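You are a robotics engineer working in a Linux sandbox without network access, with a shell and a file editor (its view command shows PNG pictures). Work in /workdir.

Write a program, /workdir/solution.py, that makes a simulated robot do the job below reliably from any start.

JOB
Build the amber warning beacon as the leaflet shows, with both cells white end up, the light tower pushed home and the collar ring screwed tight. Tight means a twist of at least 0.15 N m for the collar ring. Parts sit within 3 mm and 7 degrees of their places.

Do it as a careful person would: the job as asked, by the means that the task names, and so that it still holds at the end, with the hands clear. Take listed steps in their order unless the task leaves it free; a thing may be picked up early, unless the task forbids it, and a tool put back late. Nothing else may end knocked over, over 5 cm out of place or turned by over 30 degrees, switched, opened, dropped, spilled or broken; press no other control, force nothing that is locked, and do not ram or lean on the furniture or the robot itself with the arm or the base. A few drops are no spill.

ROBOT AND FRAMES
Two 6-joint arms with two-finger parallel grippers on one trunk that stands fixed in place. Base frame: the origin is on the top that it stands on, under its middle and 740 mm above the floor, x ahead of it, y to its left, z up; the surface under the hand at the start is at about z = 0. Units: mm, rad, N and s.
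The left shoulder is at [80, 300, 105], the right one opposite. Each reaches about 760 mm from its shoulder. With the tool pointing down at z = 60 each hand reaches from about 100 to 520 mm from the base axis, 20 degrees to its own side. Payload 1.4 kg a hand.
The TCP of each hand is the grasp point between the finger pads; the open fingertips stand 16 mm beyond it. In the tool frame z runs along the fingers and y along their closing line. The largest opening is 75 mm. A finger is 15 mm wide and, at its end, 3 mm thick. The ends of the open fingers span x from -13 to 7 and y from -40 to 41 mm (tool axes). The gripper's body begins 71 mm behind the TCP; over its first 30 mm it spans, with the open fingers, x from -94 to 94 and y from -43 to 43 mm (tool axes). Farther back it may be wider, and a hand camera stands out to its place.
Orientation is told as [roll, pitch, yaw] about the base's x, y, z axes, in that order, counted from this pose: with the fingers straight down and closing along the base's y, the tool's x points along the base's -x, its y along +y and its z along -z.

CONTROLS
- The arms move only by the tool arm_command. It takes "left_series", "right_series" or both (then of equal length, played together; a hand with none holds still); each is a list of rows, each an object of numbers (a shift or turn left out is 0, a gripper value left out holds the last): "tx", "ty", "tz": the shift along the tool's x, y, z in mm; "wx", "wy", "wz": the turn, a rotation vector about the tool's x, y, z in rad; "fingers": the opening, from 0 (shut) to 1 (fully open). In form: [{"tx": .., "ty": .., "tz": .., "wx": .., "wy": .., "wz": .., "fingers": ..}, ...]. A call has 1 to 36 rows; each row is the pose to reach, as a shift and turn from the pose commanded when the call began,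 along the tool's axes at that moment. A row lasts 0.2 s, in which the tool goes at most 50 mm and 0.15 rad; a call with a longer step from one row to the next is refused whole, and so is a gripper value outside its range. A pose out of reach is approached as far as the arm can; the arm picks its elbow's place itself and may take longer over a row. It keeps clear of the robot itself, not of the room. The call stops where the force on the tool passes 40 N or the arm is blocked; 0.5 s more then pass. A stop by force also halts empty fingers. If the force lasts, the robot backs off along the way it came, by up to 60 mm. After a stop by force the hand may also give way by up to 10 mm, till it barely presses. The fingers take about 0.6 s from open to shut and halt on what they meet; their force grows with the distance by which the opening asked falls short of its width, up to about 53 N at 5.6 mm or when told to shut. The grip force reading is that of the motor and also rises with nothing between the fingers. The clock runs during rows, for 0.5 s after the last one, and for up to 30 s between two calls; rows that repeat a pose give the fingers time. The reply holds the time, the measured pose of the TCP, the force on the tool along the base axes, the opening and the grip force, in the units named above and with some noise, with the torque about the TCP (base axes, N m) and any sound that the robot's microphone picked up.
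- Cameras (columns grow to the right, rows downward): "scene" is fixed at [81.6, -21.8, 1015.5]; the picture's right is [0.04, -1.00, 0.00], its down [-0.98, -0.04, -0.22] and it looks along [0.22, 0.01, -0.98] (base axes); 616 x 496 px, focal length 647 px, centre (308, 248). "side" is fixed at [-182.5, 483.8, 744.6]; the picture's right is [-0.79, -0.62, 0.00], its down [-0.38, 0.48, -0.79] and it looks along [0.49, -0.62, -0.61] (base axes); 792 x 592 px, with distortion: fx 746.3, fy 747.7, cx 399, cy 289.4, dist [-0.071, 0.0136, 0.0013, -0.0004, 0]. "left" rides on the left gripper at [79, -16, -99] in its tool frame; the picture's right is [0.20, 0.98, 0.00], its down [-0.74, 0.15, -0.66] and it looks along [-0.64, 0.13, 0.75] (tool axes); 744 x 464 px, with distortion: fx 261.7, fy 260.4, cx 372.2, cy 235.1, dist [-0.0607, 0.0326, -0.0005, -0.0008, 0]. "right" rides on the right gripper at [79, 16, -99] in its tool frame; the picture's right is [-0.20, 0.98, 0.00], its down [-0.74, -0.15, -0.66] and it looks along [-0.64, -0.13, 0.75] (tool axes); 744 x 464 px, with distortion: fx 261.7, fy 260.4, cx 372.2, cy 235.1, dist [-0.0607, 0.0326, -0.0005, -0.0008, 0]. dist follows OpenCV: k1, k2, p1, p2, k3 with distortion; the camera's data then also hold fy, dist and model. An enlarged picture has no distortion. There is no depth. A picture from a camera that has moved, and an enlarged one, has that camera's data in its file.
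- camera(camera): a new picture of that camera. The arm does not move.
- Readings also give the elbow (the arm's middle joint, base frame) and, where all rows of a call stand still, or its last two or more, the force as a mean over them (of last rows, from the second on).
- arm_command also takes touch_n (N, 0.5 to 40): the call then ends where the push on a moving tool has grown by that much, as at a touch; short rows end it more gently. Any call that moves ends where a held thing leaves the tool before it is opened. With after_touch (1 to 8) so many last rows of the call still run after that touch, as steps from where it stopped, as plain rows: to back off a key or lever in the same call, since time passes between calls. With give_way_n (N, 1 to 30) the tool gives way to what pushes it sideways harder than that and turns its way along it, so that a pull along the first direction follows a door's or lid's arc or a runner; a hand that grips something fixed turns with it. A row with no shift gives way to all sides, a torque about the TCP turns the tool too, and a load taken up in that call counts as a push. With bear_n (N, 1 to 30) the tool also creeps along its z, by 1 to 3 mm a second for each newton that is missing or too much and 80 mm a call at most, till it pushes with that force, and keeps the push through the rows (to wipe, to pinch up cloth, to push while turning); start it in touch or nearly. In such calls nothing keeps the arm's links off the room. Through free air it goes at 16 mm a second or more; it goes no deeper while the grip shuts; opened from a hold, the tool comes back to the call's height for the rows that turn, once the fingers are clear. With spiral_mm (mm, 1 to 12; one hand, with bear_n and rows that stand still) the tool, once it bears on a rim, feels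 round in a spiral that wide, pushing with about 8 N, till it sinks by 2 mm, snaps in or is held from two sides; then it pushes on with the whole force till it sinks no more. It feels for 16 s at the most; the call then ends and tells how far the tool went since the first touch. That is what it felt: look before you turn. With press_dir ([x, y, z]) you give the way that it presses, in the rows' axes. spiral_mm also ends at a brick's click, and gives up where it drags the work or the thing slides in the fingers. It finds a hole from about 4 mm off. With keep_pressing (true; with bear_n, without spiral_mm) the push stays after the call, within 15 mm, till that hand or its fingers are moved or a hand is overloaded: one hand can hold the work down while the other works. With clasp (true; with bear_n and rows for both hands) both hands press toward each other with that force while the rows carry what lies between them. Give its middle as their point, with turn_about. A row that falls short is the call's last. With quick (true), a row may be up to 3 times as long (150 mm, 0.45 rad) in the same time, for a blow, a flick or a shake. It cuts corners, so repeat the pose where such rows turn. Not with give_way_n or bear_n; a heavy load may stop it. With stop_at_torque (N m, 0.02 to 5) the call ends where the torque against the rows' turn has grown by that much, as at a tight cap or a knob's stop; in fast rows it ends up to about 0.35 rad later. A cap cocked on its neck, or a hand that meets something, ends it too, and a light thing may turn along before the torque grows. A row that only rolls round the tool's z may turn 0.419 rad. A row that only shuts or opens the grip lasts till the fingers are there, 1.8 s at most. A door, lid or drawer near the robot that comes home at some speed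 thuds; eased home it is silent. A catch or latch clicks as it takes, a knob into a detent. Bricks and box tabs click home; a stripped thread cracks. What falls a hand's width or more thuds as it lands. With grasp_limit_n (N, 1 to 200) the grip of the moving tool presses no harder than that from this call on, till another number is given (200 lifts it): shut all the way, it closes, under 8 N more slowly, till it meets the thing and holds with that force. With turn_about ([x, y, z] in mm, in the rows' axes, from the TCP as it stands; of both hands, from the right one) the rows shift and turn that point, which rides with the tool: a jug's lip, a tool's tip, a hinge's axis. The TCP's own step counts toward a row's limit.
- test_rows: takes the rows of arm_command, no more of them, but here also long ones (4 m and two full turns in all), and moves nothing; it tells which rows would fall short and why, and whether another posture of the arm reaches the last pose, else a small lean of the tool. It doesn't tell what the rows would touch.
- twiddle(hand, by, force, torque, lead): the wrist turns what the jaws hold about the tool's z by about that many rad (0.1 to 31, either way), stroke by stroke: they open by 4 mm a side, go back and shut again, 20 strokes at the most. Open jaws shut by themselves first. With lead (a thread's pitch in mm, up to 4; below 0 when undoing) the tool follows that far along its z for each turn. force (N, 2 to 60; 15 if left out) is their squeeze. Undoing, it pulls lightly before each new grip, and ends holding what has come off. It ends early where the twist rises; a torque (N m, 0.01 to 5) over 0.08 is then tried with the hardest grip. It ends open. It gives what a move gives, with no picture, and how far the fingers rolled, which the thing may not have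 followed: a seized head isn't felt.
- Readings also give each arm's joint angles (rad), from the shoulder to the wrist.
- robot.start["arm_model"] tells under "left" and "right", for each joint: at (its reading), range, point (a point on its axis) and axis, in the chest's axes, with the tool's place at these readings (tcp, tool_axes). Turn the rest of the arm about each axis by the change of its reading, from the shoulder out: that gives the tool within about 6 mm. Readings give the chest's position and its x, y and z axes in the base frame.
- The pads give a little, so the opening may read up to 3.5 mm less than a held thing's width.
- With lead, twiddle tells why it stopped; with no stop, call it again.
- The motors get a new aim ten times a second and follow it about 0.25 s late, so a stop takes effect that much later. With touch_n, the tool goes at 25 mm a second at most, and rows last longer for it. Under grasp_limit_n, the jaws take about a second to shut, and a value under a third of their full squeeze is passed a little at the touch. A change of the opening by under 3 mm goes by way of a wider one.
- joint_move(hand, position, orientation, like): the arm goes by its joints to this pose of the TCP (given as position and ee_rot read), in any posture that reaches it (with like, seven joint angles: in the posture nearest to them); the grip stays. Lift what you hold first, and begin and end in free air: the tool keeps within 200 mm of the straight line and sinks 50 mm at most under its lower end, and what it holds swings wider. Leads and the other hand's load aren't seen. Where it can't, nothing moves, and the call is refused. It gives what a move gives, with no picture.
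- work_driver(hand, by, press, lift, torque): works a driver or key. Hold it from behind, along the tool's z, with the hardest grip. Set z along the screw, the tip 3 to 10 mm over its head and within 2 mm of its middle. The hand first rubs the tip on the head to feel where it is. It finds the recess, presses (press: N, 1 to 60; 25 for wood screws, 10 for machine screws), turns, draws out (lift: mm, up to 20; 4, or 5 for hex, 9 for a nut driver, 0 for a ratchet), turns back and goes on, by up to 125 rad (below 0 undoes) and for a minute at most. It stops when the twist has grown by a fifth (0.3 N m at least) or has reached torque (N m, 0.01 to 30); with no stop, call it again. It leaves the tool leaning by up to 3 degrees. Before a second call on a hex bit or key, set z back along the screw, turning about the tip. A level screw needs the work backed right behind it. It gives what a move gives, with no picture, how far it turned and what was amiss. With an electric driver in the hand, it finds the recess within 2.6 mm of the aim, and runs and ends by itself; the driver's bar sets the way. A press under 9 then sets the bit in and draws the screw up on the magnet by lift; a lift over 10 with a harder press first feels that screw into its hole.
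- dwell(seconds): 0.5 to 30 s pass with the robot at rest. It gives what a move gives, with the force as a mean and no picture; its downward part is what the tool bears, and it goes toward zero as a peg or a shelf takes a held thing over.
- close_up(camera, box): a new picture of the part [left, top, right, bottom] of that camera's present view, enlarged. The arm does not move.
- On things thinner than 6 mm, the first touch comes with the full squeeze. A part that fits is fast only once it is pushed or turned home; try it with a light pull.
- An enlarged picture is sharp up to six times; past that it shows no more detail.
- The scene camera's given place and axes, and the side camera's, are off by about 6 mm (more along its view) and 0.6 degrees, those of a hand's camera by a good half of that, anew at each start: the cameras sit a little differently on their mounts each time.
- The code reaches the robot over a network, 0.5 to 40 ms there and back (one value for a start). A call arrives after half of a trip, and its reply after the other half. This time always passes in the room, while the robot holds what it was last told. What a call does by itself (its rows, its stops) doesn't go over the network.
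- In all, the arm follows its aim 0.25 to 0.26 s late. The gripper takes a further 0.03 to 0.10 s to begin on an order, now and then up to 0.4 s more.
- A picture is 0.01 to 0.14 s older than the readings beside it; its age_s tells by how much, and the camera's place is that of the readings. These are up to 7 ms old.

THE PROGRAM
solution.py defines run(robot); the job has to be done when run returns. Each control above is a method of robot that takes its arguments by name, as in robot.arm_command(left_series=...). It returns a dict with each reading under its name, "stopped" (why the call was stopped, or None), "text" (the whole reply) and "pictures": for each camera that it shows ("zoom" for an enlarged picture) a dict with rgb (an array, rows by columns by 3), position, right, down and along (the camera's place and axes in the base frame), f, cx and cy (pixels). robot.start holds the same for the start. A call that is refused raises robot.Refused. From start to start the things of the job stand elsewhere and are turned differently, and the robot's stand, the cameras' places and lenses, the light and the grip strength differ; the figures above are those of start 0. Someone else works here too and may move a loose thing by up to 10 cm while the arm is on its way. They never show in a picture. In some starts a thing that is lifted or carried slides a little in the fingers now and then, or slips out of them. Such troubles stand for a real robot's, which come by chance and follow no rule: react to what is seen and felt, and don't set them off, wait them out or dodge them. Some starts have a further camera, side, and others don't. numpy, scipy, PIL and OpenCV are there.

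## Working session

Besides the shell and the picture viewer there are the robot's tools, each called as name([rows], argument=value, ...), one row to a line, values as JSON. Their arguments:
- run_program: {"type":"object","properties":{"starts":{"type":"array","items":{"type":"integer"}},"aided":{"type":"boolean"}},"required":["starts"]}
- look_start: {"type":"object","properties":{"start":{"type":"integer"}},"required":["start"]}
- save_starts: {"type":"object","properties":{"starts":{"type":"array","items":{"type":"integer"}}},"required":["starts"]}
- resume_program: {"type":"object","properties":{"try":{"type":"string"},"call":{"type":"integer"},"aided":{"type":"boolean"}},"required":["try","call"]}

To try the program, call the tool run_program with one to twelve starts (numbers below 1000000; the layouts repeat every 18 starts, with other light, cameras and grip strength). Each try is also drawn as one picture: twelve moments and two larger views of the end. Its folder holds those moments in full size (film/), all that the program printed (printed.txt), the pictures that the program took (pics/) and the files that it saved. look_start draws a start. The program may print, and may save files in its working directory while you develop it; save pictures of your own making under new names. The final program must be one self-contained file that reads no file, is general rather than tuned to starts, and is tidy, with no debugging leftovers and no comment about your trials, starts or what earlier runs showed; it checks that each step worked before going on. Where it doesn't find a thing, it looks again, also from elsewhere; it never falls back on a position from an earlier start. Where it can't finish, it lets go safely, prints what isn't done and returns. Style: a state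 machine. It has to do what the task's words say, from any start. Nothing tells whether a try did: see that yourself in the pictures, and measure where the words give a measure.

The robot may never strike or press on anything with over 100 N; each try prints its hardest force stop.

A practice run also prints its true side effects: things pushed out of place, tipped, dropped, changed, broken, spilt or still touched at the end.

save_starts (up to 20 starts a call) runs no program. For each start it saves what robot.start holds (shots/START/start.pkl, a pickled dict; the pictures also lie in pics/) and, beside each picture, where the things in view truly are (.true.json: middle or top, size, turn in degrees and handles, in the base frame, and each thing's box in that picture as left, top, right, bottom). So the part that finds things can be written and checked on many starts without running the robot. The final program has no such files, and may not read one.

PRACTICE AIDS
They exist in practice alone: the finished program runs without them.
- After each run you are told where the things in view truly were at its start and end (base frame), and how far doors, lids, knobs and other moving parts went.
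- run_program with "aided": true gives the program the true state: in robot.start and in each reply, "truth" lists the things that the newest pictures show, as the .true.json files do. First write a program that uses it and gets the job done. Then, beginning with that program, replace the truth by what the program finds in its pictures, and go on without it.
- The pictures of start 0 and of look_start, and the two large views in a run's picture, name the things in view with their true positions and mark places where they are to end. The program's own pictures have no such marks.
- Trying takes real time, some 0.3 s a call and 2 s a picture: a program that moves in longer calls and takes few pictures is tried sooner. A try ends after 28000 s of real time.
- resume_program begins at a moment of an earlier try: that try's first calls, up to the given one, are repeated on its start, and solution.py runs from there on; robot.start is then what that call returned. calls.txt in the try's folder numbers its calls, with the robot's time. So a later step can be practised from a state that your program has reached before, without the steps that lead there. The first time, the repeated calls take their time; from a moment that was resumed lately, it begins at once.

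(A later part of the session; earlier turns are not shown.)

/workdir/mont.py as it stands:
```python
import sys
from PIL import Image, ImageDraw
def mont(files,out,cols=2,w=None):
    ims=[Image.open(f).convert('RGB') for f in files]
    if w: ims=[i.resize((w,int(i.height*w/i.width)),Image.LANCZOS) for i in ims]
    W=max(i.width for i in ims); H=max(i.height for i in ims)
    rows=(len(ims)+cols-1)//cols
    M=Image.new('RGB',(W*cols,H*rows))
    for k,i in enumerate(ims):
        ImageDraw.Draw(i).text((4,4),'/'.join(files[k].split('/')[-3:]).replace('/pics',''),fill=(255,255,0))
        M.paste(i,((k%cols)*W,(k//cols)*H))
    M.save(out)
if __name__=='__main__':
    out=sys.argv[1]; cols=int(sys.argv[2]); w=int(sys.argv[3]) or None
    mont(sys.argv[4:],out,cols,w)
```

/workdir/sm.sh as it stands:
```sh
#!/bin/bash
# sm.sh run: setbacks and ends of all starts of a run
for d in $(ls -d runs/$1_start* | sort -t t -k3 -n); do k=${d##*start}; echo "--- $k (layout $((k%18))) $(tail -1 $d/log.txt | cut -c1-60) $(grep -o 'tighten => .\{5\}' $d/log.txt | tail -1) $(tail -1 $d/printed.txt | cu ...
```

```bash
cd /workdir; ./sm.sh 070 130 4 | grep -v "^---.*built.$" | head -40; awk -F'[][ ]' '$2>=44 && $2<=95' runs/070_start239/log.txt | cut -c1-190 | head -90
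```

```text
[237 384s]  fetch the right hand did not get there: stopped in row 4 (right hand): the held thing left the tool; the commanded pos
[70 142s]  fetch the cell is not where it was expected | must_see:1986 < surround:2026 < pick:2040
[77 157s]  measure the cell is not where it was expected | inspect:2008 < measure:2423
--- 239 (layout 5) [447 719s] END cpu 584  Not done: fitting the cell, fitting the cell, fitting the board, fitti
[74 155s]  site the right hand did not get there: stopped in row 9 (right hand): the held thing left the tool; the commanded pose 
[91 205s]  site the right arm did not get there: stopped in row 7 (right hand): the held thing left the tool; the commanded pose i
[99 227s]  measure the base is not where it was expected | inspect:2008 < measure:2423
[156 301s]  search the base is nowhere to be seen | search:2414
[146 227s]  fetch the board is not where it was expected | must_see:1986 < surround:2026 < pick:2040
[235 354s]  unseat the seal has not come off its boss | unseat:2067 < unseat:2456
[116 203s]  fit the cell cannot be brought over its seat as it is held | align:2141 < enter:2167
[173 265s]  fit the cell does not go in | enter:2178 < insert:2153
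[86 186s]  site the right hand did not get there: stopped in row 9 (right hand): the held thing left the tool; the commanded pose 
[184 318s]  fit the cell does not go in | enter:2178 < insert:2153
[93 166s]  fetch the fingers are not round the cell | surround:2036 < pick:2040 < carry_out:2492
[171 259s]  fetch the board is not where it was expected | must_see:1986 < surround:2026 < pick:2040
[177 278s]  measure the board is not where it was expected | inspect:2008 < measure:2423
[244 380s]  fetch the right arm did not get there: it fell short | sweep:809 < travel:1183 < surround:2024 < pick:2040
[306 425s]  fetch the lens is not where it was expected | must_see:1986 < surround:2026 < pick:2040
[314 444s]  fetch the lens does not lie as was thought | surround:2028 < pick:2040 < carry_out:2492
[43 84s]  measure the base is not where it was expected | inspect:2008 < measure:2423
[120 196s]  search the base is nowhere to be seen | search:2414
[44 77s] find_fingers => (4, '[2.66 2.68 1.23] [ 0.1 -0.3 -0.1]') cpu 0.1
[45 77s] look base q 0.73 n 293 moved [0.91 2.17 0.45] [0.2 0.  0.5] sd [2.5 2.2 2.1] -> [ 357.3 -300.7    0.5] yaw 122.6 tilt 0.2
[46 80s]    arm r 9  F [-0.6, 0.2, -0.6] T [-0.03, 0.02, 0.01] w 74.9 0.1  
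[47 80s] look base q 0.75 n 283 moved [-0.08 -0.36 -0.09] [ 0.1 -0.  -0.6] sd [1.5 1.5 1.6] -> [ 355.8 -302.7   -0.1] yaw 121.7 tilt 0.1
[47 80s] == MEASURE cell
[47 80s] INSPECT tower
[48 83s]    arm r 9  F [-0.1, -0.4, 0.1] T [-0.01, 0.02, 0.04] w 74.9 0.0  
[49 83s] look tower q 1.00 n 160 moved [2.09 2.45 1.07] [0.2 0.3 0.6] sd [13.8 13.6  2.2] -> [ 295.4 -211.7    7.7] yaw -176.2 tilt 89.7
[49 83s] look tower q 0.89 n 140 moved [ 0.6  25.98  1.26] [  -0.4    0.2 -179.5] sd [13.8 13.6  2.2] -> [ 293.9 -188.2    7.9] yaw 93.2 tilt 90.1
[49 83s] == MEASURE cell
[49 83s] INSPECT cell
[50 86s]    arm r 3  F [0.7, 0.2, -0.3] T [0.01, 0.05, 0.03] w 74.9 0.1  
[51 86s] look cell q 0.89 n 105 moved [ 1.63  1.65 -0.93] [-0.   0.7  0. ] sd [13.5 13.7  2.3] -> [ 240.2 -206.2   -0.9] yaw 0.0 tilt 0.7
[51 86s] look cell q 0.19 n 16 moved [-10.82 -14.71  -0.08] [  0.    0.  104.2] sd [13.5 13.7  2.3] -> [ 227.8 -209.3    7.4] yaw 104.2 tilt 90.0
[51 86s] == MEASURE cell
[51 86s] INSPECT seal
[52 90s]    arm r 9  F [0.1, -0.8, 0.4] T [-0.01, -0.02, 0.0] w 74.9 0.1  
[53 90s] look seal q 0.77 n 134 moved [1.4  1.53 0.09] [-0.2  0.   0. ] sd [14.6 13.3  3.2] -> [263.8 -77.6  25.1] yaw 0.0 tilt 0.2
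[53 90s] look seal q 0.29 n 50 moved [6.67 4.77 6.09] [ 0.8 -0.5  0. ] sd [14.6 13.3  3.2] -> [269.  -74.3   6.1] yaw 0.0 tilt 0.9
[54 90s] == MEASURE cell
[54 90s] INSPECT holder
[55 94s]    arm r 2  F [-0.3, 0.7, -0.7] T [-0.03, 0.02, -0.03] w 74.9 0.1  
[56 94s] look holder q 1.00 n 109 moved [-0.16 -0.9   0.23] [0.2 0.  0.1] sd [13.9 13.1  1.8] -> [263.8 -78.2   0.2] yaw -15.2 tilt 0.2
[56 94s] == MEASURE cell
[56 94s] INSPECT collar
[57 97s]    arm r 10  F [1.0, 1.2, 0.4] T [0.0, 0.01, -0.02] w 74.9 0.1  
[58 97s] look collar q 0.91 n 164 moved [-10.41  -4.7   -1.  ] [0.4 0.2 0. ] sd [14.  13.4  2.2] -> [159.  -26.6  -1. ] yaw 0.0 tilt 0.4
[58 97s] == MEASURE cell
[58 97s] INSPECT lens
[59 100s]    arm r 7  F [-0.8, 1.4, -0.2] T [-0.01, 0.02, 0.03] w 74.9 0.2  
[60 100s] look lens q 0.87 n 111 moved [7.13 1.36 0.57] [-0.3  0.4  0. ] sd [14.1 12.9  1.8] -> [255.2  47.7   0.6] yaw 0.0 tilt 0.5
[60 100s] == MEASURE cell
[60 100s] INSPECT cell
[61 103s]    arm r 9  F [1.8, 3.0, 0.7] T [-0.02, 0.01, 0.0] w 74.9 0.0  
[62 103s] look cell q 0.93 n 110 moved [6.11 4.91 1.82] [-0.1  0.4  0. ] sd [14.2 12.8  2.5] -> [351.7 126.1   1.8] yaw 0.0 tilt 0.4
[62 103s] look cell q 0.48 n 41 moved [  0.42 -13.61   2.6 ] [ -0.1  -0.2 132.4] sd [14.2 12.8  2.5] -> [346.  120.8  10.1] yaw 132.4 tilt 89.8
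[62 103s] == MEASURE cell
[62 103s] INSPECT board
[63 111s]    arm r 29  F [0.3, 0.2, 0.8] T [0.03, -0.02, 0.02] w 74.9 0.1  
[64 111s] look board q 0.92 n 183 moved [3.26 1.07 0.4 ] [ 0.1 -0.1  0.5] sd [13.1 13.   2.4] -> [ 185.8 -328.3    0.4] yaw 57.9 tilt 0.1
[64 111s] STATE 64 site
[64 111s] == SITE cell
[64 111s] SITE 
[64 111s] site => ('right', [4.97, 0.0], 'skew 0', 0.0, '[ 295. -270.    0.] yaw 37.3 tilt 0.0') cpu 37.0
[64 111s] PICK right base 
[65 145s]    arm r 19  F [-0.4, -0.1, 1.0] T [-0.03, 0.02, -0.06] w 74.9 0.1  
[66 145s] look base q 0.78 n 302 moved [-0.6   0.32 -0.71] [0.1 0.  0.2] sd [1.8 1.6 1.5] -> [ 354.3 -303.3   -0.7] yaw 122.6 tilt 0.1
[67 146s]    arm r 1  F [2.2, -1.0, 0.4] T [0.02, -0.01, 0.03] w 74.9 0.0  
[68 148s]    arm r 6  F [0.1, -0.7, 0.7] T [0.02, 0.04, 0.04] w 74.9 0.1  
[69 148s] look base q 0.85 n 310 moved [-0.73 -0.05 -0.33] [0. 0. 0.] sd [2.2 1.5 1.5] -> [ 354.  -303.7   -0.4] yaw 122.5 tilt 0.0
[70 150s]    arm r 3  F [0.6, 0.0, 0.6] T [-0.02, 0.05, 0.05] w 74.9 0.1  
[71 150s] look base q 0.86 n 311 moved [-0.29  0.75 -0.4 ] [ 0.1 -0.1  0.1] sd [1.6 1.5 1.5] -> [ 354.3 -302.9   -0.4] yaw 122.5 tilt 0.0
[72 151s]    arm r 2  F [0.0, -1.0, -0.7] T [0.01, 0.01, -0.03] w 59.0 0.0  
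[73 152s]    arm r 1 {'grasp_limit_n': 25} F [1.5, 0.0, -0.5] T [0.02, 0.04, -0.01] w 54.3 23.2  
[74 155s]    arm r 9  F [2.9, 0.5, 1.5] T [0.01, 0.03, 0.01] w 30.4 0.1 stopped in row 9 (right hand): the held thing left the tool; the commanded pose is now the measured one stopped in row
[74 155s] !! SETBACK site the right hand did not get there: stopped in row 9 (right hand): the held thing left the tool; the commanded pose is now the measured one | glide:847 < rise:866 < p
[74 155s] == RECOVER cell
[75 156s]    arm r 2  F [-0.9, -0.2, 0.2] T [0.02, 0.0, 0.01] w 58.5 0.0  
[76 157s]    arm r 1 {'grasp_limit_n': 200} F [-0.3, -0.1, -1.2] T [-0.02, 0.02, -0.03] w 58.5 0.1  
[77 158s]    arm r 2  F [-1.2, -0.5, 0.0] T [-0.01, -0.02, 0.04] w 58.5 0.1  
[77 158s] == MEASURE cell
[77 158s] INSPECT base
[78 161s]    arm r 12  F [-3.0, 0.0, -1.2] T [-0.03, -0.04, 0.04] w 74.6 0.1  
[79 161s] look base q 0.80 n 302 moved [-5.73  2.75  0.26] [-0.1  0.1 -2.5] sd [12.8 12.6  1.5] -> [ 347.8 -299.3    0.3] yaw 120.4 tilt 0.1
[79 161s] STATE 79 site
[79 161s] == SITE cell
[79 161s] SITE 
[79 161s] site => ('right', [1.31, 0.0], 'skew 0', 0.0, '[ 190. -180.    0.] yaw 12.7 tilt 0.0') cpu 34.5
[79 161s] PICK right base 
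[80 192s]    arm r 4  F [0.8, 0.1, 0.5] T [0.02, 0.04, 0.0] w 74.6 0.1  
[81 192s] look base q 0.73 n 282 moved [0.82 0.28 0.17] [ 0.  -0.1  0.5] sd [1.7 1.7 1.5] -> [ 349.3 -299.2    0.2] yaw -59.1 tilt 0.1
[82 194s]    arm r 1  F [0.0, 0.2, 0.1] T [0.02, 0.02, 0.03] w 74.6 0.0  
[83 195s]    arm r 6  F [-0.4, -0.6, 0.4] T [-0.02, 0.04, 0.0] w 74.6 0.1  
[84 195s] look base q 0.83 n 309 moved [-0.24 -0.24 -0.57] [-0.1 -0.   0.3] sd [1.6 1.5 1.5] -> [ 348.6 -299.5   -0.5] yaw -59.0 tilt 0.1
[85 197s]    arm r 3  F [-1.8, 0.4, 0.0] T [-0.01, -0.03, -0.02] w 74.6 0.1  
[86 197s] look base q 0.85 n 313 moved [-0.26 -0.44 -0.16] [ 0.1  0.1 -0.1] sd [1.5 1.5 1.5] -> [ 348.5 -299.8   -0.2] yaw -59.3 tilt 0.1
[87 199s]    arm r 2  F [-0.7, 0.6, -0.4] T [0.0, 0.04, 0.01] w 59.5 0.0  
[88 200s]    arm r 1 {'grasp_limit_n': 25} F [0.5, 0.0, 1.6] T [0.09, 0.0, 0.02] w 54.3 22.8  
[89 202s]    arm r 9  F [-0.6, -0.3, -3.1] T [0.01, 0.0, -0.01] w 54.3 22.6  
[90 202s] look base q 0.83 n 293 moved [ 0.3  -0.04 -0.07] [-0.1 -0.1  0.1] sd [2.4 0.9 2.5] -> [ 349.4 -299.3   56.2] yaw -58.9 tilt 0.7
[90 202s] PUT_DOWN right 
[91 205s]    arm r 14  F [0.7, -0.9, -0.1] T [0.0, 0.02, 0.0] w 28.3 0.1 stopped in row 7 (right hand): the held thing left the tool; the commanded pose is now the measured one stopped in ro
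[91 205s] !! SETBACK site the right arm did not get there: stopped in row 7 (right hand): the held thing left the tool; the commanded pose is now the measured one | sweep:809 < travel:1183 <
[91 205s] == RECOVER cell
[92 206s]    arm r 2  F [0.8, 0.2, 0.2] T [-0.03, 0.0, 0.04] w 58.2 0.1  
[93 206s]    arm r 1 {'grasp_limit_n': 200} F [-0.8, 0.4, -0.8] T [0.02, -0.04, -0.01] w 58.2 0.0  
[93 206s] == MEASURE cell
[93 206s] INSPECT base
[94 208s]    arm r 6  F [-0.5, -0.1, -0.5] T [0.0, -0.02, 0.01] w 74.9 0.1  
[95 208s] look base q 0.03 n 9 moved [-30.08  23.66   0.03] [ 0.1 -0.1  9.5] sd [12.5 12.5  1.5] -> [ 259.8 -200.1    0. ] yaw -20.7 tilt 0.1
```

```bash
cd /workdir && grep -h "SETBACK.*left the tool" runs/0{42,43,46,58,62,65,68,70}_start*/log.txt | wc -l; for f in runs/0{42,43,46,58,62,65,68,70}_start*/log.txt; do awk -v f=$f '/PICK/{p=$4" "$5; n++} /SETBACK.*left the tool/{printf "%s %s%s pick#%d %s | ", substr(f,15,3), $1,$2, n, p}' $f; done; echo; cat src/12_parts.py
```

```text
17
163 [376513s] pick#12 right collar | 161 [229312s] pick#5 right seal | 165 [242348s] pick#6 right seal | 169 [322432s] pick#6 right seal | 171 [165262s] pick#5 right tower | 177 [197292s] pick#5 right tower | 177 [310437s] pick#8 right lens | 198 [255439s] pick#7 right tower | 202 [154286s] pick#3 right board | 209 [62150s] pick#1 right base | 216 [146252s] pick#3 right cell | 221 [55138s] pick#1 right base | 232 [206331s] pick#6 right tower | 236 [237384s] pick#6 right tower | 239 [74155s] pick#1 right base | 239 [91205s] pick#2 right base | 246 [86186s] pick#1 right base | 
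# ---------------------------------------------------------------- the parts, each with z = 0 at its foot

WELL_X, WELL_FLOOR, NECK_TOP = 9.2, 38.5, 53.3
POST_Y, POST_SHOULDER, POST_TIP = 14.4, 65.5, 74.0
SEAL_HEIGHT, SEAL_WALL, HOLDER_TOP = 3.5, 22.7, 16.0
SOCKET_TOP, TOWER_HALF, TOWER_HEIGHT, BLADE_LENGTH = 11.6, 6.3, 23.6, 8.1
BLADE_POINTS = np.array([(x, 0, z) for x in (-3.35, 3.35) for z in np.linspace(-1.5, -6, 8)])
SEAT_HEIGHTS = {"cell": WELL_FLOOR, "board": 66.0, "tower": 66.0 + SOCKET_TOP,
                "seal": 46.0, "lens": 50.0, "collar": 41.5}


def base_shape():
    edges = [Rim(29.75, 0, "dark", "up", "near"), Rim(29.75, 7.65, "dark", "in", "far"),
             Flank((29.75, 0), (29.75, 7.65), "dark"), Rim(27.2, 7.65, "yellow", "up", "near"),
             Flank((27.3, 15), (27.3, 32), "yellow"), Rim(24.65, 33, "yellow", "out", "near"),
             Flank((24.9, 38), (24.9, 43), "dark"), Rim(24.8, 44, "dark", "in", "far"),
             Rim(20.05, NECK_TOP, "dark", "in", "far"), Rim(20.05, NECK_TOP, "faint", "down", "near")]
    solids = [Tube(29.75, 0, 7.65), Tube(27.2, 0, 32.7), Tube(24.65, 0, 44), Tube(20.05, 0, NECK_TOP - 0.8)]
    for k in (-1, 1):
        well, post = (k * WELL_X, 0), (0, k * POST_Y)
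        edges += [Rim(8.5, NECK_TOP, "faint", "in", "near", well, seen=ASLANT),
                  Rim(8.15, NECK_TOP - 0.8, "faint", "in", "far", well, seen=ASLANT),
                  Rim(8.1, NECK_TOP, "light", "in", "near", well, seen=STEEP),
                  Flank((2.65, NECK_TOP), (2.65, POST_SHOULDER), "faint", post),
                  Flank((1.66, POST_SHOULDER), (1.66, 70.8), "dark", post),
                  Flank((1.66, 70.8), (0.4, POST_TIP), "dark", post)]
        solids += [Tube(2.65, 0, POST_SHOULDER, at=post), Tube(1.66, 0, 71, at=post), Tube(0.9, 0, POST_TIP, at=post)]
    return Shape(edges, solids, np.pi)


def cell_shape():
    return Shape([Rim(7.5, 0, "blue", "up", "near", seen=ABOVE), Flank((7.5, 0), (7.5, 18.1), "blue"),
                  Rim(7.75, 18.1, "blue", "down", "near"), Flank((7.75, 18.1), (7.75, 25.5), "white"),
                  Rim(7.55, 25.5, "white", "in", "far"), Rim(4.32, 25.5, "dark"), Rim(3.03, 26.6, "dark", "out"),
                  Rim(7.5, 0, "blue", "in", "far"), Rim(7.65, 25.3, "white", "down", "near", seen=BELOW)],
                 [Tube(7.5, 0, 25.5), Tube(2.9, 0, 26.6)])


def board_shape():
    socket = (-8.48, -6.0, 1.3), (8.48, 6.0, SOCKET_TOP)
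    edges = caps((18.55, -0.2), (18.55, 1.3), "white") + box_outline(*socket, "dark")
    for y in (-POST_Y, POST_Y):
        edges += [Rim(3.25, 1.3, "yellow", at=(0, y), seen=ABOVE),
                  Rim(2.3, 1.3, "yellow", "out", at=(0, y), seen=ABOVE),
                  Rim(2.3, -0.2, "dark", at=(0, y), seen=BELOW)]
    return Shape(edges, [Tube(18.55, -0.3, 1.4), Box(*socket)], np.pi)


def tower_shape():
    """The foot of the tower is that of its white body; the blades reach below it."""
    body = (-TOWER_HALF, -TOWER_HALF, 0), (TOWER_HALF, TOWER_HALF, TOWER_HEIGHT)
    edges = box_outline(*body, "white")
    for quarter, z in itertools.product(range(4), (4.4, 11.8, 19.2)):
        turn = rot(UP * quarter * np.pi / 2)
        lamp = [(TOWER_HALF + 0.35, 2.57 * a, z + 2.57 * b) for a, b in ((-1, -1), (1, -1), (1, 1), (-1, 1))]
        edges += outline(lamp @ turn.T, "yellow", turn[:, 0])
    for x in (-3.35, 3.35):
        edges += [Line((x + k * 1.52, 0, 0), (x + k * 1.52, 0, 2 - BLADE_LENGTH), "yellow", (-k, 0, 0))
                  for k in (-1, 1)]
        edges += [Line((x - 0.4, 0, -BLADE_LENGTH), (x + 0.4, 0, -BLADE_LENGTH), "yellow", UP)]
    return Shape(edges, [Box(*body)], np.pi)


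def seal_shape():
    return Shape([Rim(24.65, 0, "red", "up", "near"), Rim(24.5, SEAL_HEIGHT, "red", "in", "far"),
                  Rim(20.6, SEAL_HEIGHT, "red", "out", "near"), Rim(20.9, SEAL_HEIGHT, "light", "out", "far")],
                 [Tube(24.65, 0, SEAL_HEIGHT, 20.6)])


def lens_shape():
    return Shape(caps((24.6, 0), (19.6, 58.7), "amber") + [Flank((22.2, 14), (21.25, 52), "amber")],
                 [Tube(24.8, 0, 2.5), Tube(21.2, 0, 55), Tube(19.3, 0, 58.2), Tube(12, 0, 62)])


def collar_shape():
    bore = [Rim(23.05, 19.5, "grey", "out", "near", seen=ABOVE), Rim(25.8, 0, "grey", "up", "far", seen=ABOVE),
            Rim(25.8, 0, "grey", "out", "near", seen=BELOW), Rim(23.05, 19.5, "grey", "out", seen=BELOW)]
    return Shape(caps((29.45, 0), (28.25, 19.5), "grey") + [Flank((29.25, 2), (29.25, 17.5), "grey")] + bore,
                 [Tube(29.2, 0, 17, 26.0), Tube(28.2, 17, 19.5, 23.05)])


def holder_shape():
    """The pink slab on whose boss the seal ring comes; the boss is at its origin."""
    slab = (-34, -36, 3), (110, 36, HOLDER_TOP)
    pockets = [Rim(8.1, HOLDER_TOP, "dark", at=(55.9, y)) for y in (-18, 18)]
    solids = [Box((-36, -38, 0), (112, 38, 3)), Box(*slab), Tube(19.5, 0, 29.5)]
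    return Shape(box_outline(*slab, "red") + pockets, solids, 2 * np.pi)


def tipped(tilt, height, roll=0.0):
    return frame(UP * height, rot([tilt * DEG, 0, 0]) @ rot(UP * roll * DEG))


SHAPES = {"base": base_shape(), "cell": cell_shape(), "board": board_shape(), "tower": tower_shape(),
          "seal": seal_shape(), "lens": lens_shape(), "collar": collar_shape(), "holder": holder_shape()}
# The ways in which things are laid out, and the further ways in which they may come to rest once they are disturbed.
POSTURES = {kind: [frame()] for kind in SHAPES} | {
    "cell": [frame(), tipped(90, 7.5)], "tower": [tipped(90, 6.65), tipped(90, 6.65, 90)],
    "seal": [frame(UP * 25), frame()]}
FALLEN = {"cell": [tipped(180, 26.6)], "board": [tipped(180, SOCKET_TOP)], "seal": [frame(UP * HOLDER_TOP)],
          "lens": [tipped(94, 24.8), tipped(180, 62)], "collar": [tipped(90, 29.3), tipped(180, 19.5)]}
```

```bash
cd /workdir && awk -F'[][ ]' '$2<=135' runs/070_start252/log.txt | grep -v "   arm " | cut -c1-230 | head -60; ls runs/070_start239/state_*; ls runs/070_start239/pics | head -150 | tr '\n' ' ' | cut -c1-1500; sed -n 1,110p src/10_shapes.py
```

```text
[0 0s] FIND_FINGERS
[1 0s] find_fingers => (1, '[1.45 0.58 0.57] [ 0.2 -0.1 -0.2]') cpu 0.4
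[1 0s] FIND_FINGERS
[2 0s] find_fingers => (1, '[1.92 2.66 0.18] [-0.1 -0.1  0.2]') cpu 0.4
[9 0s] scan scene cpu 26 found [('base', 410, -106, 0.6), ('cell', 430, -25, 0.51), ('board', 408, 115, 0.68), ('tower', 382, -202, 0.66), ('seal', 253, 49, 0.83), ('lens', 300, -96, 0.37), ('collar', 247, -202, 0.42)] lost ['cell
[16 31s] scan scene cpu 9 found [] lost ['cell', 'holder']
[24 43s] scan scene cpu 10 found [] lost ['cell', 'holder']
[31 57s] scan side cpu 1 found [('cell', 156, -11, 0.6)] lost ['holder']
[34 65s] == MEASURE cell
[34 65s] INSPECT base
[35 68s] FIND_FINGERS
[36 68s] find_fingers => (2, '[1.38 0.44 0.46] [ 0.1  0.  -0.3]') cpu 0.6
[37 68s] look base q 0.30 n 115 moved [ 35.91  11.38 -11.15] [ 2.3 -4.5  0.4] sd [17.7 17.5 10. ] -> [446.2 -94.4 -11.1] yaw 5.8 tilt 5.0
[38 75s] FIND_FINGERS
[39 75s] find_fingers => (3, '[1.47 0.43 0.18] [ 0.1  0.  -0.3]') cpu 0.1
[40 75s] look base q 0.30 n 114 moved [39.59  0.04 -9.88] [ 1.6 -1.2 -1. ] sd [17.5 18.8 11.4] -> [ 449.9 -105.8   -9.9] yaw 4.8 tilt 1.9
[41 84s] FIND_FINGERS
[42 84s] find_fingers => (3, '[1.47 0.43 0.18] [ 0.1  0.  -0.3]') cpu 0.1
[43 84s] look base q 0.32 n 120 moved [39.03 23.44 -0.99] [ 1.1 -3.9  0.6] sd [19.1 16.2 13. ] -> [449.3 -82.4  -1. ] yaw 14.0 tilt 4.0
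[43 84s] !! SETBACK measure the base is not where it was expected | inspect:2008 < g:2689 < measure:2423 < g:2741
[43 84s] == RECOVER cell
[43 84s] == MEASURE cell
[43 84s] INSPECT tower
[44 92s] FIND_FINGERS
[45 92s] find_fingers => (4, '[1.61 0.41 0.57] [ 0.2 -0.1 -0.4]') cpu 0.1
[46 92s] look tower q 0.96 n 153 moved [16.5   0.94  5.28] [-1.2 -3.5  3.8] sd [15.9 15.2  8.4] -> [ 393.7 -207.7   11.9] yaw 145.0 tilt 89.1
[46 92s] look tower q 0.89 n 133 moved [28.69 21.04  5.82] [   5.6   -1.6 -176.3] sd [15.9 15.2  8.4] -> [ 405.8 -187.6   12.5] yaw 62.1 tilt 91.1
[46 92s] CALIBRATE right tower
[48 100s] look tower q 0.94 n 130 moved [-2.19 -1.29 -1.17] [ 0.8  0.2 -0.2] sd [3.7 2.3 3.4] -> [ 382.5 -210.2    5.5] yaw 148.9 tilt 89.4
[50 107s] look tower q 0.90 n 111 moved [ 2.56 -0.72  0.75] [-0.1 -0.4 -0. ] sd [2.9 2.  2.5] -> [ 386.  -211.3    7.4] yaw 146.1 tilt 89.8
[52 111s] look tower q 0.91 n 146 moved [ 0.42 -1.56  0.24] [ 0.   0.1 -0.3] sd [1.6 1.5 1.7] -> [ 384.6 -211.6    6.9] yaw 144.9 tilt 90.0
[52 111s] == MEASURE cell
[52 111s] INSPECT collar
[54 114s] look collar q 0.82 n 148 moved [ 6.61  0.76 -0.15] [ 0.3 -0.   0. ] sd [13.7 13.9  2.5] -> [ 253.9 -200.9   -0.1] yaw 0.0 tilt 0.3
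[54 114s] == MEASURE cell
[54 114s] INSPECT lens
[56 116s] look lens q 0.78 n 94 moved [ 4.52  0.73 -0.38] [0.7 0.2 0. ] sd [14.4 13.3  2.4] -> [304.2 -95.1  -0.4] yaw 0.0 tilt 0.7
[56 116s] == MEASURE cell
[56 116s] INSPECT cell
[58 119s] look cell q 0.96 n 112 moved [ 6.07  0.45 -1.46] [0.1 0.5 0. ] sd [14.6 13.4  2.6] -> [436.2 -25.   -1.5] yaw 0.0 tilt 0.6
[58 119s] look cell q 0.52 n 43 moved [ -0.79 -16.93  -0.56] [  0.1   0.2 119.8] sd [14.6 13.4  2.6] -> [429.3 -29.1   6.9] yaw 119.8 tilt 90.2
[58 119s] == MEASURE cell
[58 119s] INSPECT board
[60 123s] look board q 0.81 n 121 moved [1.43 3.04 1.56] [ 0.7 -0.2  0.1] sd [15.6 13.1  3. ] -> [409.8 118.4   1.6] yaw 159.9 tilt 0.7
[60 123s] == MEASURE cell
[60 123s] INSPECT seal
[62 127s] look seal q 0.73 n 127 moved [ 0.39 -0.05  1.3 ] [-0.   0.2  0. ] sd [13.7 13.1  2.1] -> [253.5  48.9  26.3] yaw 0.0 tilt 0.2
[62 127s] look seal q 0.19 n 33 moved [6.03 4.78 1.11] [-0.   0.1  0. ] sd [13.7 13.1  2.1] -> [259.2  53.8   1.1] yaw 0.0 tilt 0.1
[63 127s] == MEASURE cell
[63 127s] INSPECT holder
[65 131s] look holder q 1.00 n 107 moved [ 1.38 -1.83  0.06] [0.6 0.4 0.1] sd [13.4 12.9  1.7] -> [255.1  48.2   0.1] yaw 3.0 tilt 0.7
[65 131s] == MEASURE cell
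[65 131s] INSPECT cell
[67 134s] look cell q 0.87 n 103 moved [-7.92 11.34  0.45] [-0.1  0.6  0. ] sd [12.9 13.2  1.9] -> [148.2   0.2   0.4] yaw 0.0 tilt 0.6
[67 134s] look cell q 0.23 n 19 moved [-12.65 -13.17  -0.05] [  0.    0.1 156.7] sd [12.9 13.2  1.9] -> [143.5 -11.    7.4] yaw 156.7 tilt 90.1
[67 134s] STATE 67 search
[67 134s] == SEARCH cell
[73 134s] scan scene cpu 7 found [] lost ['base']
[81 145s] scan scene cpu 7 found [] lost ['base']
[90 156s] scan scene cpu 9 found [] lost ['base']
runs/070_start239/state_156.pkl
runs/070_start239/state_214.pkl
runs/070_start239/state_272.pkl
runs/070_start239/state_330.pkl
runs/070_start239/state_388.pkl
runs/070_start239/state_64.pkl
runs/070_start239/state_79.pkl
runs/070_start239/state_99.pkl
000_left.json 000_left.png 000_right.json 000_right.png 000_scene.json 000_scene.png 000_side.json 000_side.png 001_zoom.json 001_zoom.png 002_zoom.json 002_zoom.png 003_scene.json 003_scene.png 004_zoom.json 004_zoom.png 005_zoom.json 005_zoom.png 006_zoom.json 006_zoom.png 007_zoom.json 007_zoom.png 008_side.json 008_side.png 011_scene.json 011_scene.png 012_zoom.json 012_zoom.png 013_zoom.json 013_zoom.png 014_zoom.json 014_zoom.png 015_zoom.json 015_zoom.png 016_zoom.json 016_zoom.png 017_zoom.json 017_zoom.png 018_side.json 018_side.png 021_scene.json 021_scene.png 022_zoom.json 022_zoom.png 023_zoom.json 023_zoom.png 024_zoom.json 024_zoom.png 025_zoom.json 025_zoom.png 026_zoom.json 026_zoom.png 027_zoom.json 027_zoom.png 028_zoom.json 028_zoom.png 029_zoom.json 029_zoom.png 030_side.json 030_side.png 033_scene.json 033_scene.png 034_side.json 034_side.png 035_zoom.json 035_zoom.png 036_zoom.json 036_zoom.png 037_right.json 037_right.png 042_zoom.json 042_zoom.png 043_zoom.json 043_zoom.png 047_zoom.json 047_zoom.png 048_zoom.json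 048_zoom.png 050_zoom.json 050_zoom.png 051_zoom.json 051_zoom.png 054_zoom.json 054_zoom.png 056_zoom.json 056_zoom.png 059_zoom.json 059_zoom.png 061_zoom.json 061_zoom.png 062_right.json 062_right.png 065_zoom.json 065_zoom.png 067_zoom.json 067_zoom.png 070_zoom.json 070_zoom.png 072_zoom.json 072_zoom.png 075_zoom.json 075_zoom.png 078_zoom.json 078_zoom.png 081_zoom.json 081_zoom.png 083_zoom.json 083_zoom.png 092_zoom.json 092_zoom.png
# ---------------------------------------------------------------- shapes

# What tells the two sides of an edge apart: weights on the logarithms of red, green and blue.
CUES = {
    "dark": (-0.5, -0.5, -0.5),
    "faint": (-1.5, -1.5, -1.5),
    "grey": (1.0, -3.0, 0.5),
    "light": (0.5, 0.5, 0.5),
    "white": (3.0, -2.0, 0.5),
    "yellow": (0.5, 0.5, -1.0),
    "blue": (-1.0, 0.0, 1.0),
    "red": (1.5, -1.5, 0.0),
    "amber": (1.5, -0.5, -1.0),
}
# From where an edge may count: ranges of the sine of the eye's elevation over it.
ALWAYS, ABOVE, BELOW, STEEP, ASLANT = (-1, 1), (0, 1), (-1, 0), (0.93, 1), (0, 0.93)
SIDES = {"in": (-1, 0), "out": (1, 0), "up": (0, 1), "down": (0, -1)}
CELL = 4.0
GRID = np.stack(np.meshgrid(np.arange(-60, 720, CELL), np.arange(-800, 700, CELL), [0.0], indexing="ij"), -1)[:, :, 0]


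class Rim:
    """A level circle. Its cue colour lies to `side`; `arc` may keep only the half near to or far from the eye."""

    def __init__(self, radius, z, cue, side="in", arc=None, at=(0, 0), seen=ALWAYS):
        self.radius, self.centre, self.cue, self.side, self.arc = radius, np.array([*at, z], float), cue, side, arc
        self.seen = seen
        self.count = int(np.clip(2 * np.pi * radius / 1.4, 16, 90))

    def sample(self, eye):
        angles = (np.arange(self.count) + 0.5) * 2 * np.pi / self.count
        radial = np.stack([np.cos(angles), np.sin(angles), 0 * angles], 1)
        points = self.centre + self.radius * radial
        facing = (unit((eye - points) * [1, 1, 0]) * radial).sum(1)
        keep = {None: np.ones(self.count, bool), "near": facing > 0.12, "far": facing < 0.0}[self.arc]
        keep &= self.seen[0] <= unit(eye - self.centre)[2] <= self.seen[1]
        outward, upward = SIDES[self.side]
        return points, np.cross(UP, radial), outward * radial + upward * UP, keep


class Flank:
    """The two outlines of an upright cylinder or cone, from (radius, z) `low` to `high`."""

    def __init__(self, low, high, cue, at=(0, 0)):
        self.low, self.high, self.cue, self.at = low, high, cue, np.array([*at, 0], float)
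        self.count = int(np.clip(abs(high[1] - low[1]) / 1.4, 2, 24))

    def sample(self, eye):
        (r0, z0), (r1, z1) = self.low, self.high
        slope = (r1 - r0) / (z1 - z0)
        away = eye - self.at
        cosine = (r0 + slope * (away[2] - z0)) / max(np.hypot(*away[:2]), 1e-6)
        angles = np.arctan2(away[1], away[0]) + np.repeat([-1, 1], self.count) * np.arccos(np.clip(cosine, -1, 1))
        radial = np.stack([np.cos(angles), np.sin(angles), 0 * angles], 1)
        heights = np.tile((np.arange(self.count) + 0.5) / self.count, 2)[:, None] * (z1 - z0)
        points = self.at + (r0 + slope * heights) * radial + (z0 + heights) * UP
        return points, unit(UP + slope * radial), -radial, np.full(len(points), abs(cosine) < 0.95)


class Line:
    """A straight edge with its cue colour toward `side`; it counts only where the eye sees the face `shown`
    and does not see the face `hidden` (both are outward normals)."""

    def __init__(self, start, end, cue, side, shown=None, hidden=None):
        self.start, self.end, self.side = np.array(start, float), np.array(end, float), np.array(side, float)
        self.cue, self.shown, self.hidden = cue, shown, hidden
        self.count = int(np.clip(norm(self.end - self.start) / 1.4, 2, 24))

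    def sample(self, eye):
        along = self.end - self.start
        points = self.start + (np.arange(self.count)[:, None] + 0.5) / self.count * along
        sight = unit(eye - self.start - along / 2)
        keep = ((self.shown is None or sight @ self.shown > 0.15)
                and (self.hidden is None or sight @ self.hidden < 0.02))
        ones = np.ones((self.count, 1))
        return points, ones * unit(along), ones * self.side, np.full(self.count, keep)


def caps(low, high, cue):
    """The arcs that close the outline of a round thing at its foot and at its top, each given as (radius, z)."""
    return [Rim(*low, cue, "up", "near", seen=ABOVE), Rim(*high, cue, "in", "far", seen=ABOVE),
            Rim(*low, cue, "in", "far", seen=BELOW), Rim(*high, cue, "down", "near", seen=BELOW)]


def outline(corners, cue, shown):
    """The edges of a flat polygon filled with the cue colour."""
    corners = np.array(corners, float)
    return [Line(a, b, cue, corners.mean(0) - (a + b) / 2, shown=np.array(shown, float))
            for a, b in zip(corners, np.roll(corners, -1, 0))]


def box_outline(low, high, cue):
    """The edges of a box, each counted where it parts a face that is seen from one that is not."""
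    bounds, axes, edges = np.array([low, high], float), np.eye(3), []
    for face, other in itertools.permutations(range(3), 2):
        along = 3 - face - other
        for i, j in itertools.product((0, 1), repeat=2):
            ends = np.zeros((2, 3))
            ends[:, face], ends[:, other], ends[:, along] = bounds[i, face], bounds[j, other], bounds[:, along]
            shown, hidden = (2 * i - 1) * axes[face], (2 * j - 1) * axes[other]
            edges.append(Line(*ends, cue, -hidden, shown, hidden))
    return edges


class Tube:
    """An upright solid of revolution with straight walls."""

    def __init__(self, radius, z0, z1, bore=0.0, at=(0, 0)):
        self.radius, self.z0, self.z1, self.bore, self.at = radius, z0, z1, bore, at
```

```bash
cd /workdir && awk -F'[][ ]' '$2>=91 && $2<=150' runs/070_start252/log.txt | grep -v "   arm " | cut -c1-200 | head -24; d=runs/070_start252; e=runs/070_start239; ls $e/pics | awk -F_ '$1>=95 && $1<=125' | grep png | tr '\n' ' '; python mont.py pics/m1.png 3 440 $d/my/0*37_base.jpg $d/my/0*43_base.jpg $d/pics/000_scene.png $e/my/0*95_base.jpg $e/my/0*97_base.jpg $e/my/0*99_base.jpg
```

```text
[97 169s] scan side cpu 9 found [] lost ['base']
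[106 169s] scan right cpu 14 found [] lost ['base']
[114 196s] scan side cpu 9 found [] lost ['base']
[120 196s] scan right cpu 8 found [] lost ['base']
[120 196s] !! SETBACK search the base is nowhere to be seen | search:2414 < g:2741
[120 196s] == RECOVER cell
[120 196s] STATE 120 search
[120 196s] == SEARCH cell
[127 196s] scan scene cpu 9 found [('base', 410, -106, 0.6)] lost []
[131 230s] == MEASURE cell
[131 230s] INSPECT base
[133 233s] look base q 0.88 n 336 moved [ 6.64 -0.9  -0.79] [ 0.  -0.4  0.8] sd [12.6 12.7  1.5] -> [ 416.9 -106.7   -0.8] yaw 6.3 tilt 0.4
[133 233s] STATE 133 site
[133 233s] == SITE cell
[133 233s] SITE 
[133 233s] site => ('right', [2.09, 0.0], 'skew 0', 0.0, '[ 340. -165.    0.] yaw -124.3 tilt 0.0') cpu 33.3
[133 233s] PICK right base 
[135 266s] look base q 0.75 n 291 moved [-0.68  0.49 -0.88] [-0.2 -0.  -0.3] sd [2.  2.  1.7] -> [ 415.  -106.2   -0.9] yaw -174.0 tilt 0.2
[138 270s] look base q 0.84 n 310 moved [-1.68  0.95 -0.5 ] [-0.1 -0.1  0.1] sd [2.1 1.7 1.6] -> [ 413.6 -105.4   -0.6] yaw -173.8 tilt 0.2
[145 275s] look base q 0.85 n 312 moved [-1.13  0.55 -0.05] [-0.1  0.   0. ] sd [1.6 1.5 1.5] -> [ 413.7 -105.6   -0.1] yaw -173.9 tilt 0.1
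[149 280s] look base q 0.82 n 288 moved [-0.46  0.5  -0.08] [0.  0.1 0.2] sd [1.5 2.1 2.5] -> [ 411.5 -106.9   55.3] yaw -173.8 tilt 1.0
[149 280s] PUT_DOWN right 
095_zoom.png 098_zoom.png 100_zoom.png 104_zoom.png 110_zoom.png 113_zoom.png 115_zoom.png 116_scene.png 117_zoom.png 118_zoom.png 119_zoom.png 120_zoom.png 121_zoom.png 122_zoom.png 123_zoom.png 124_side.png 
```

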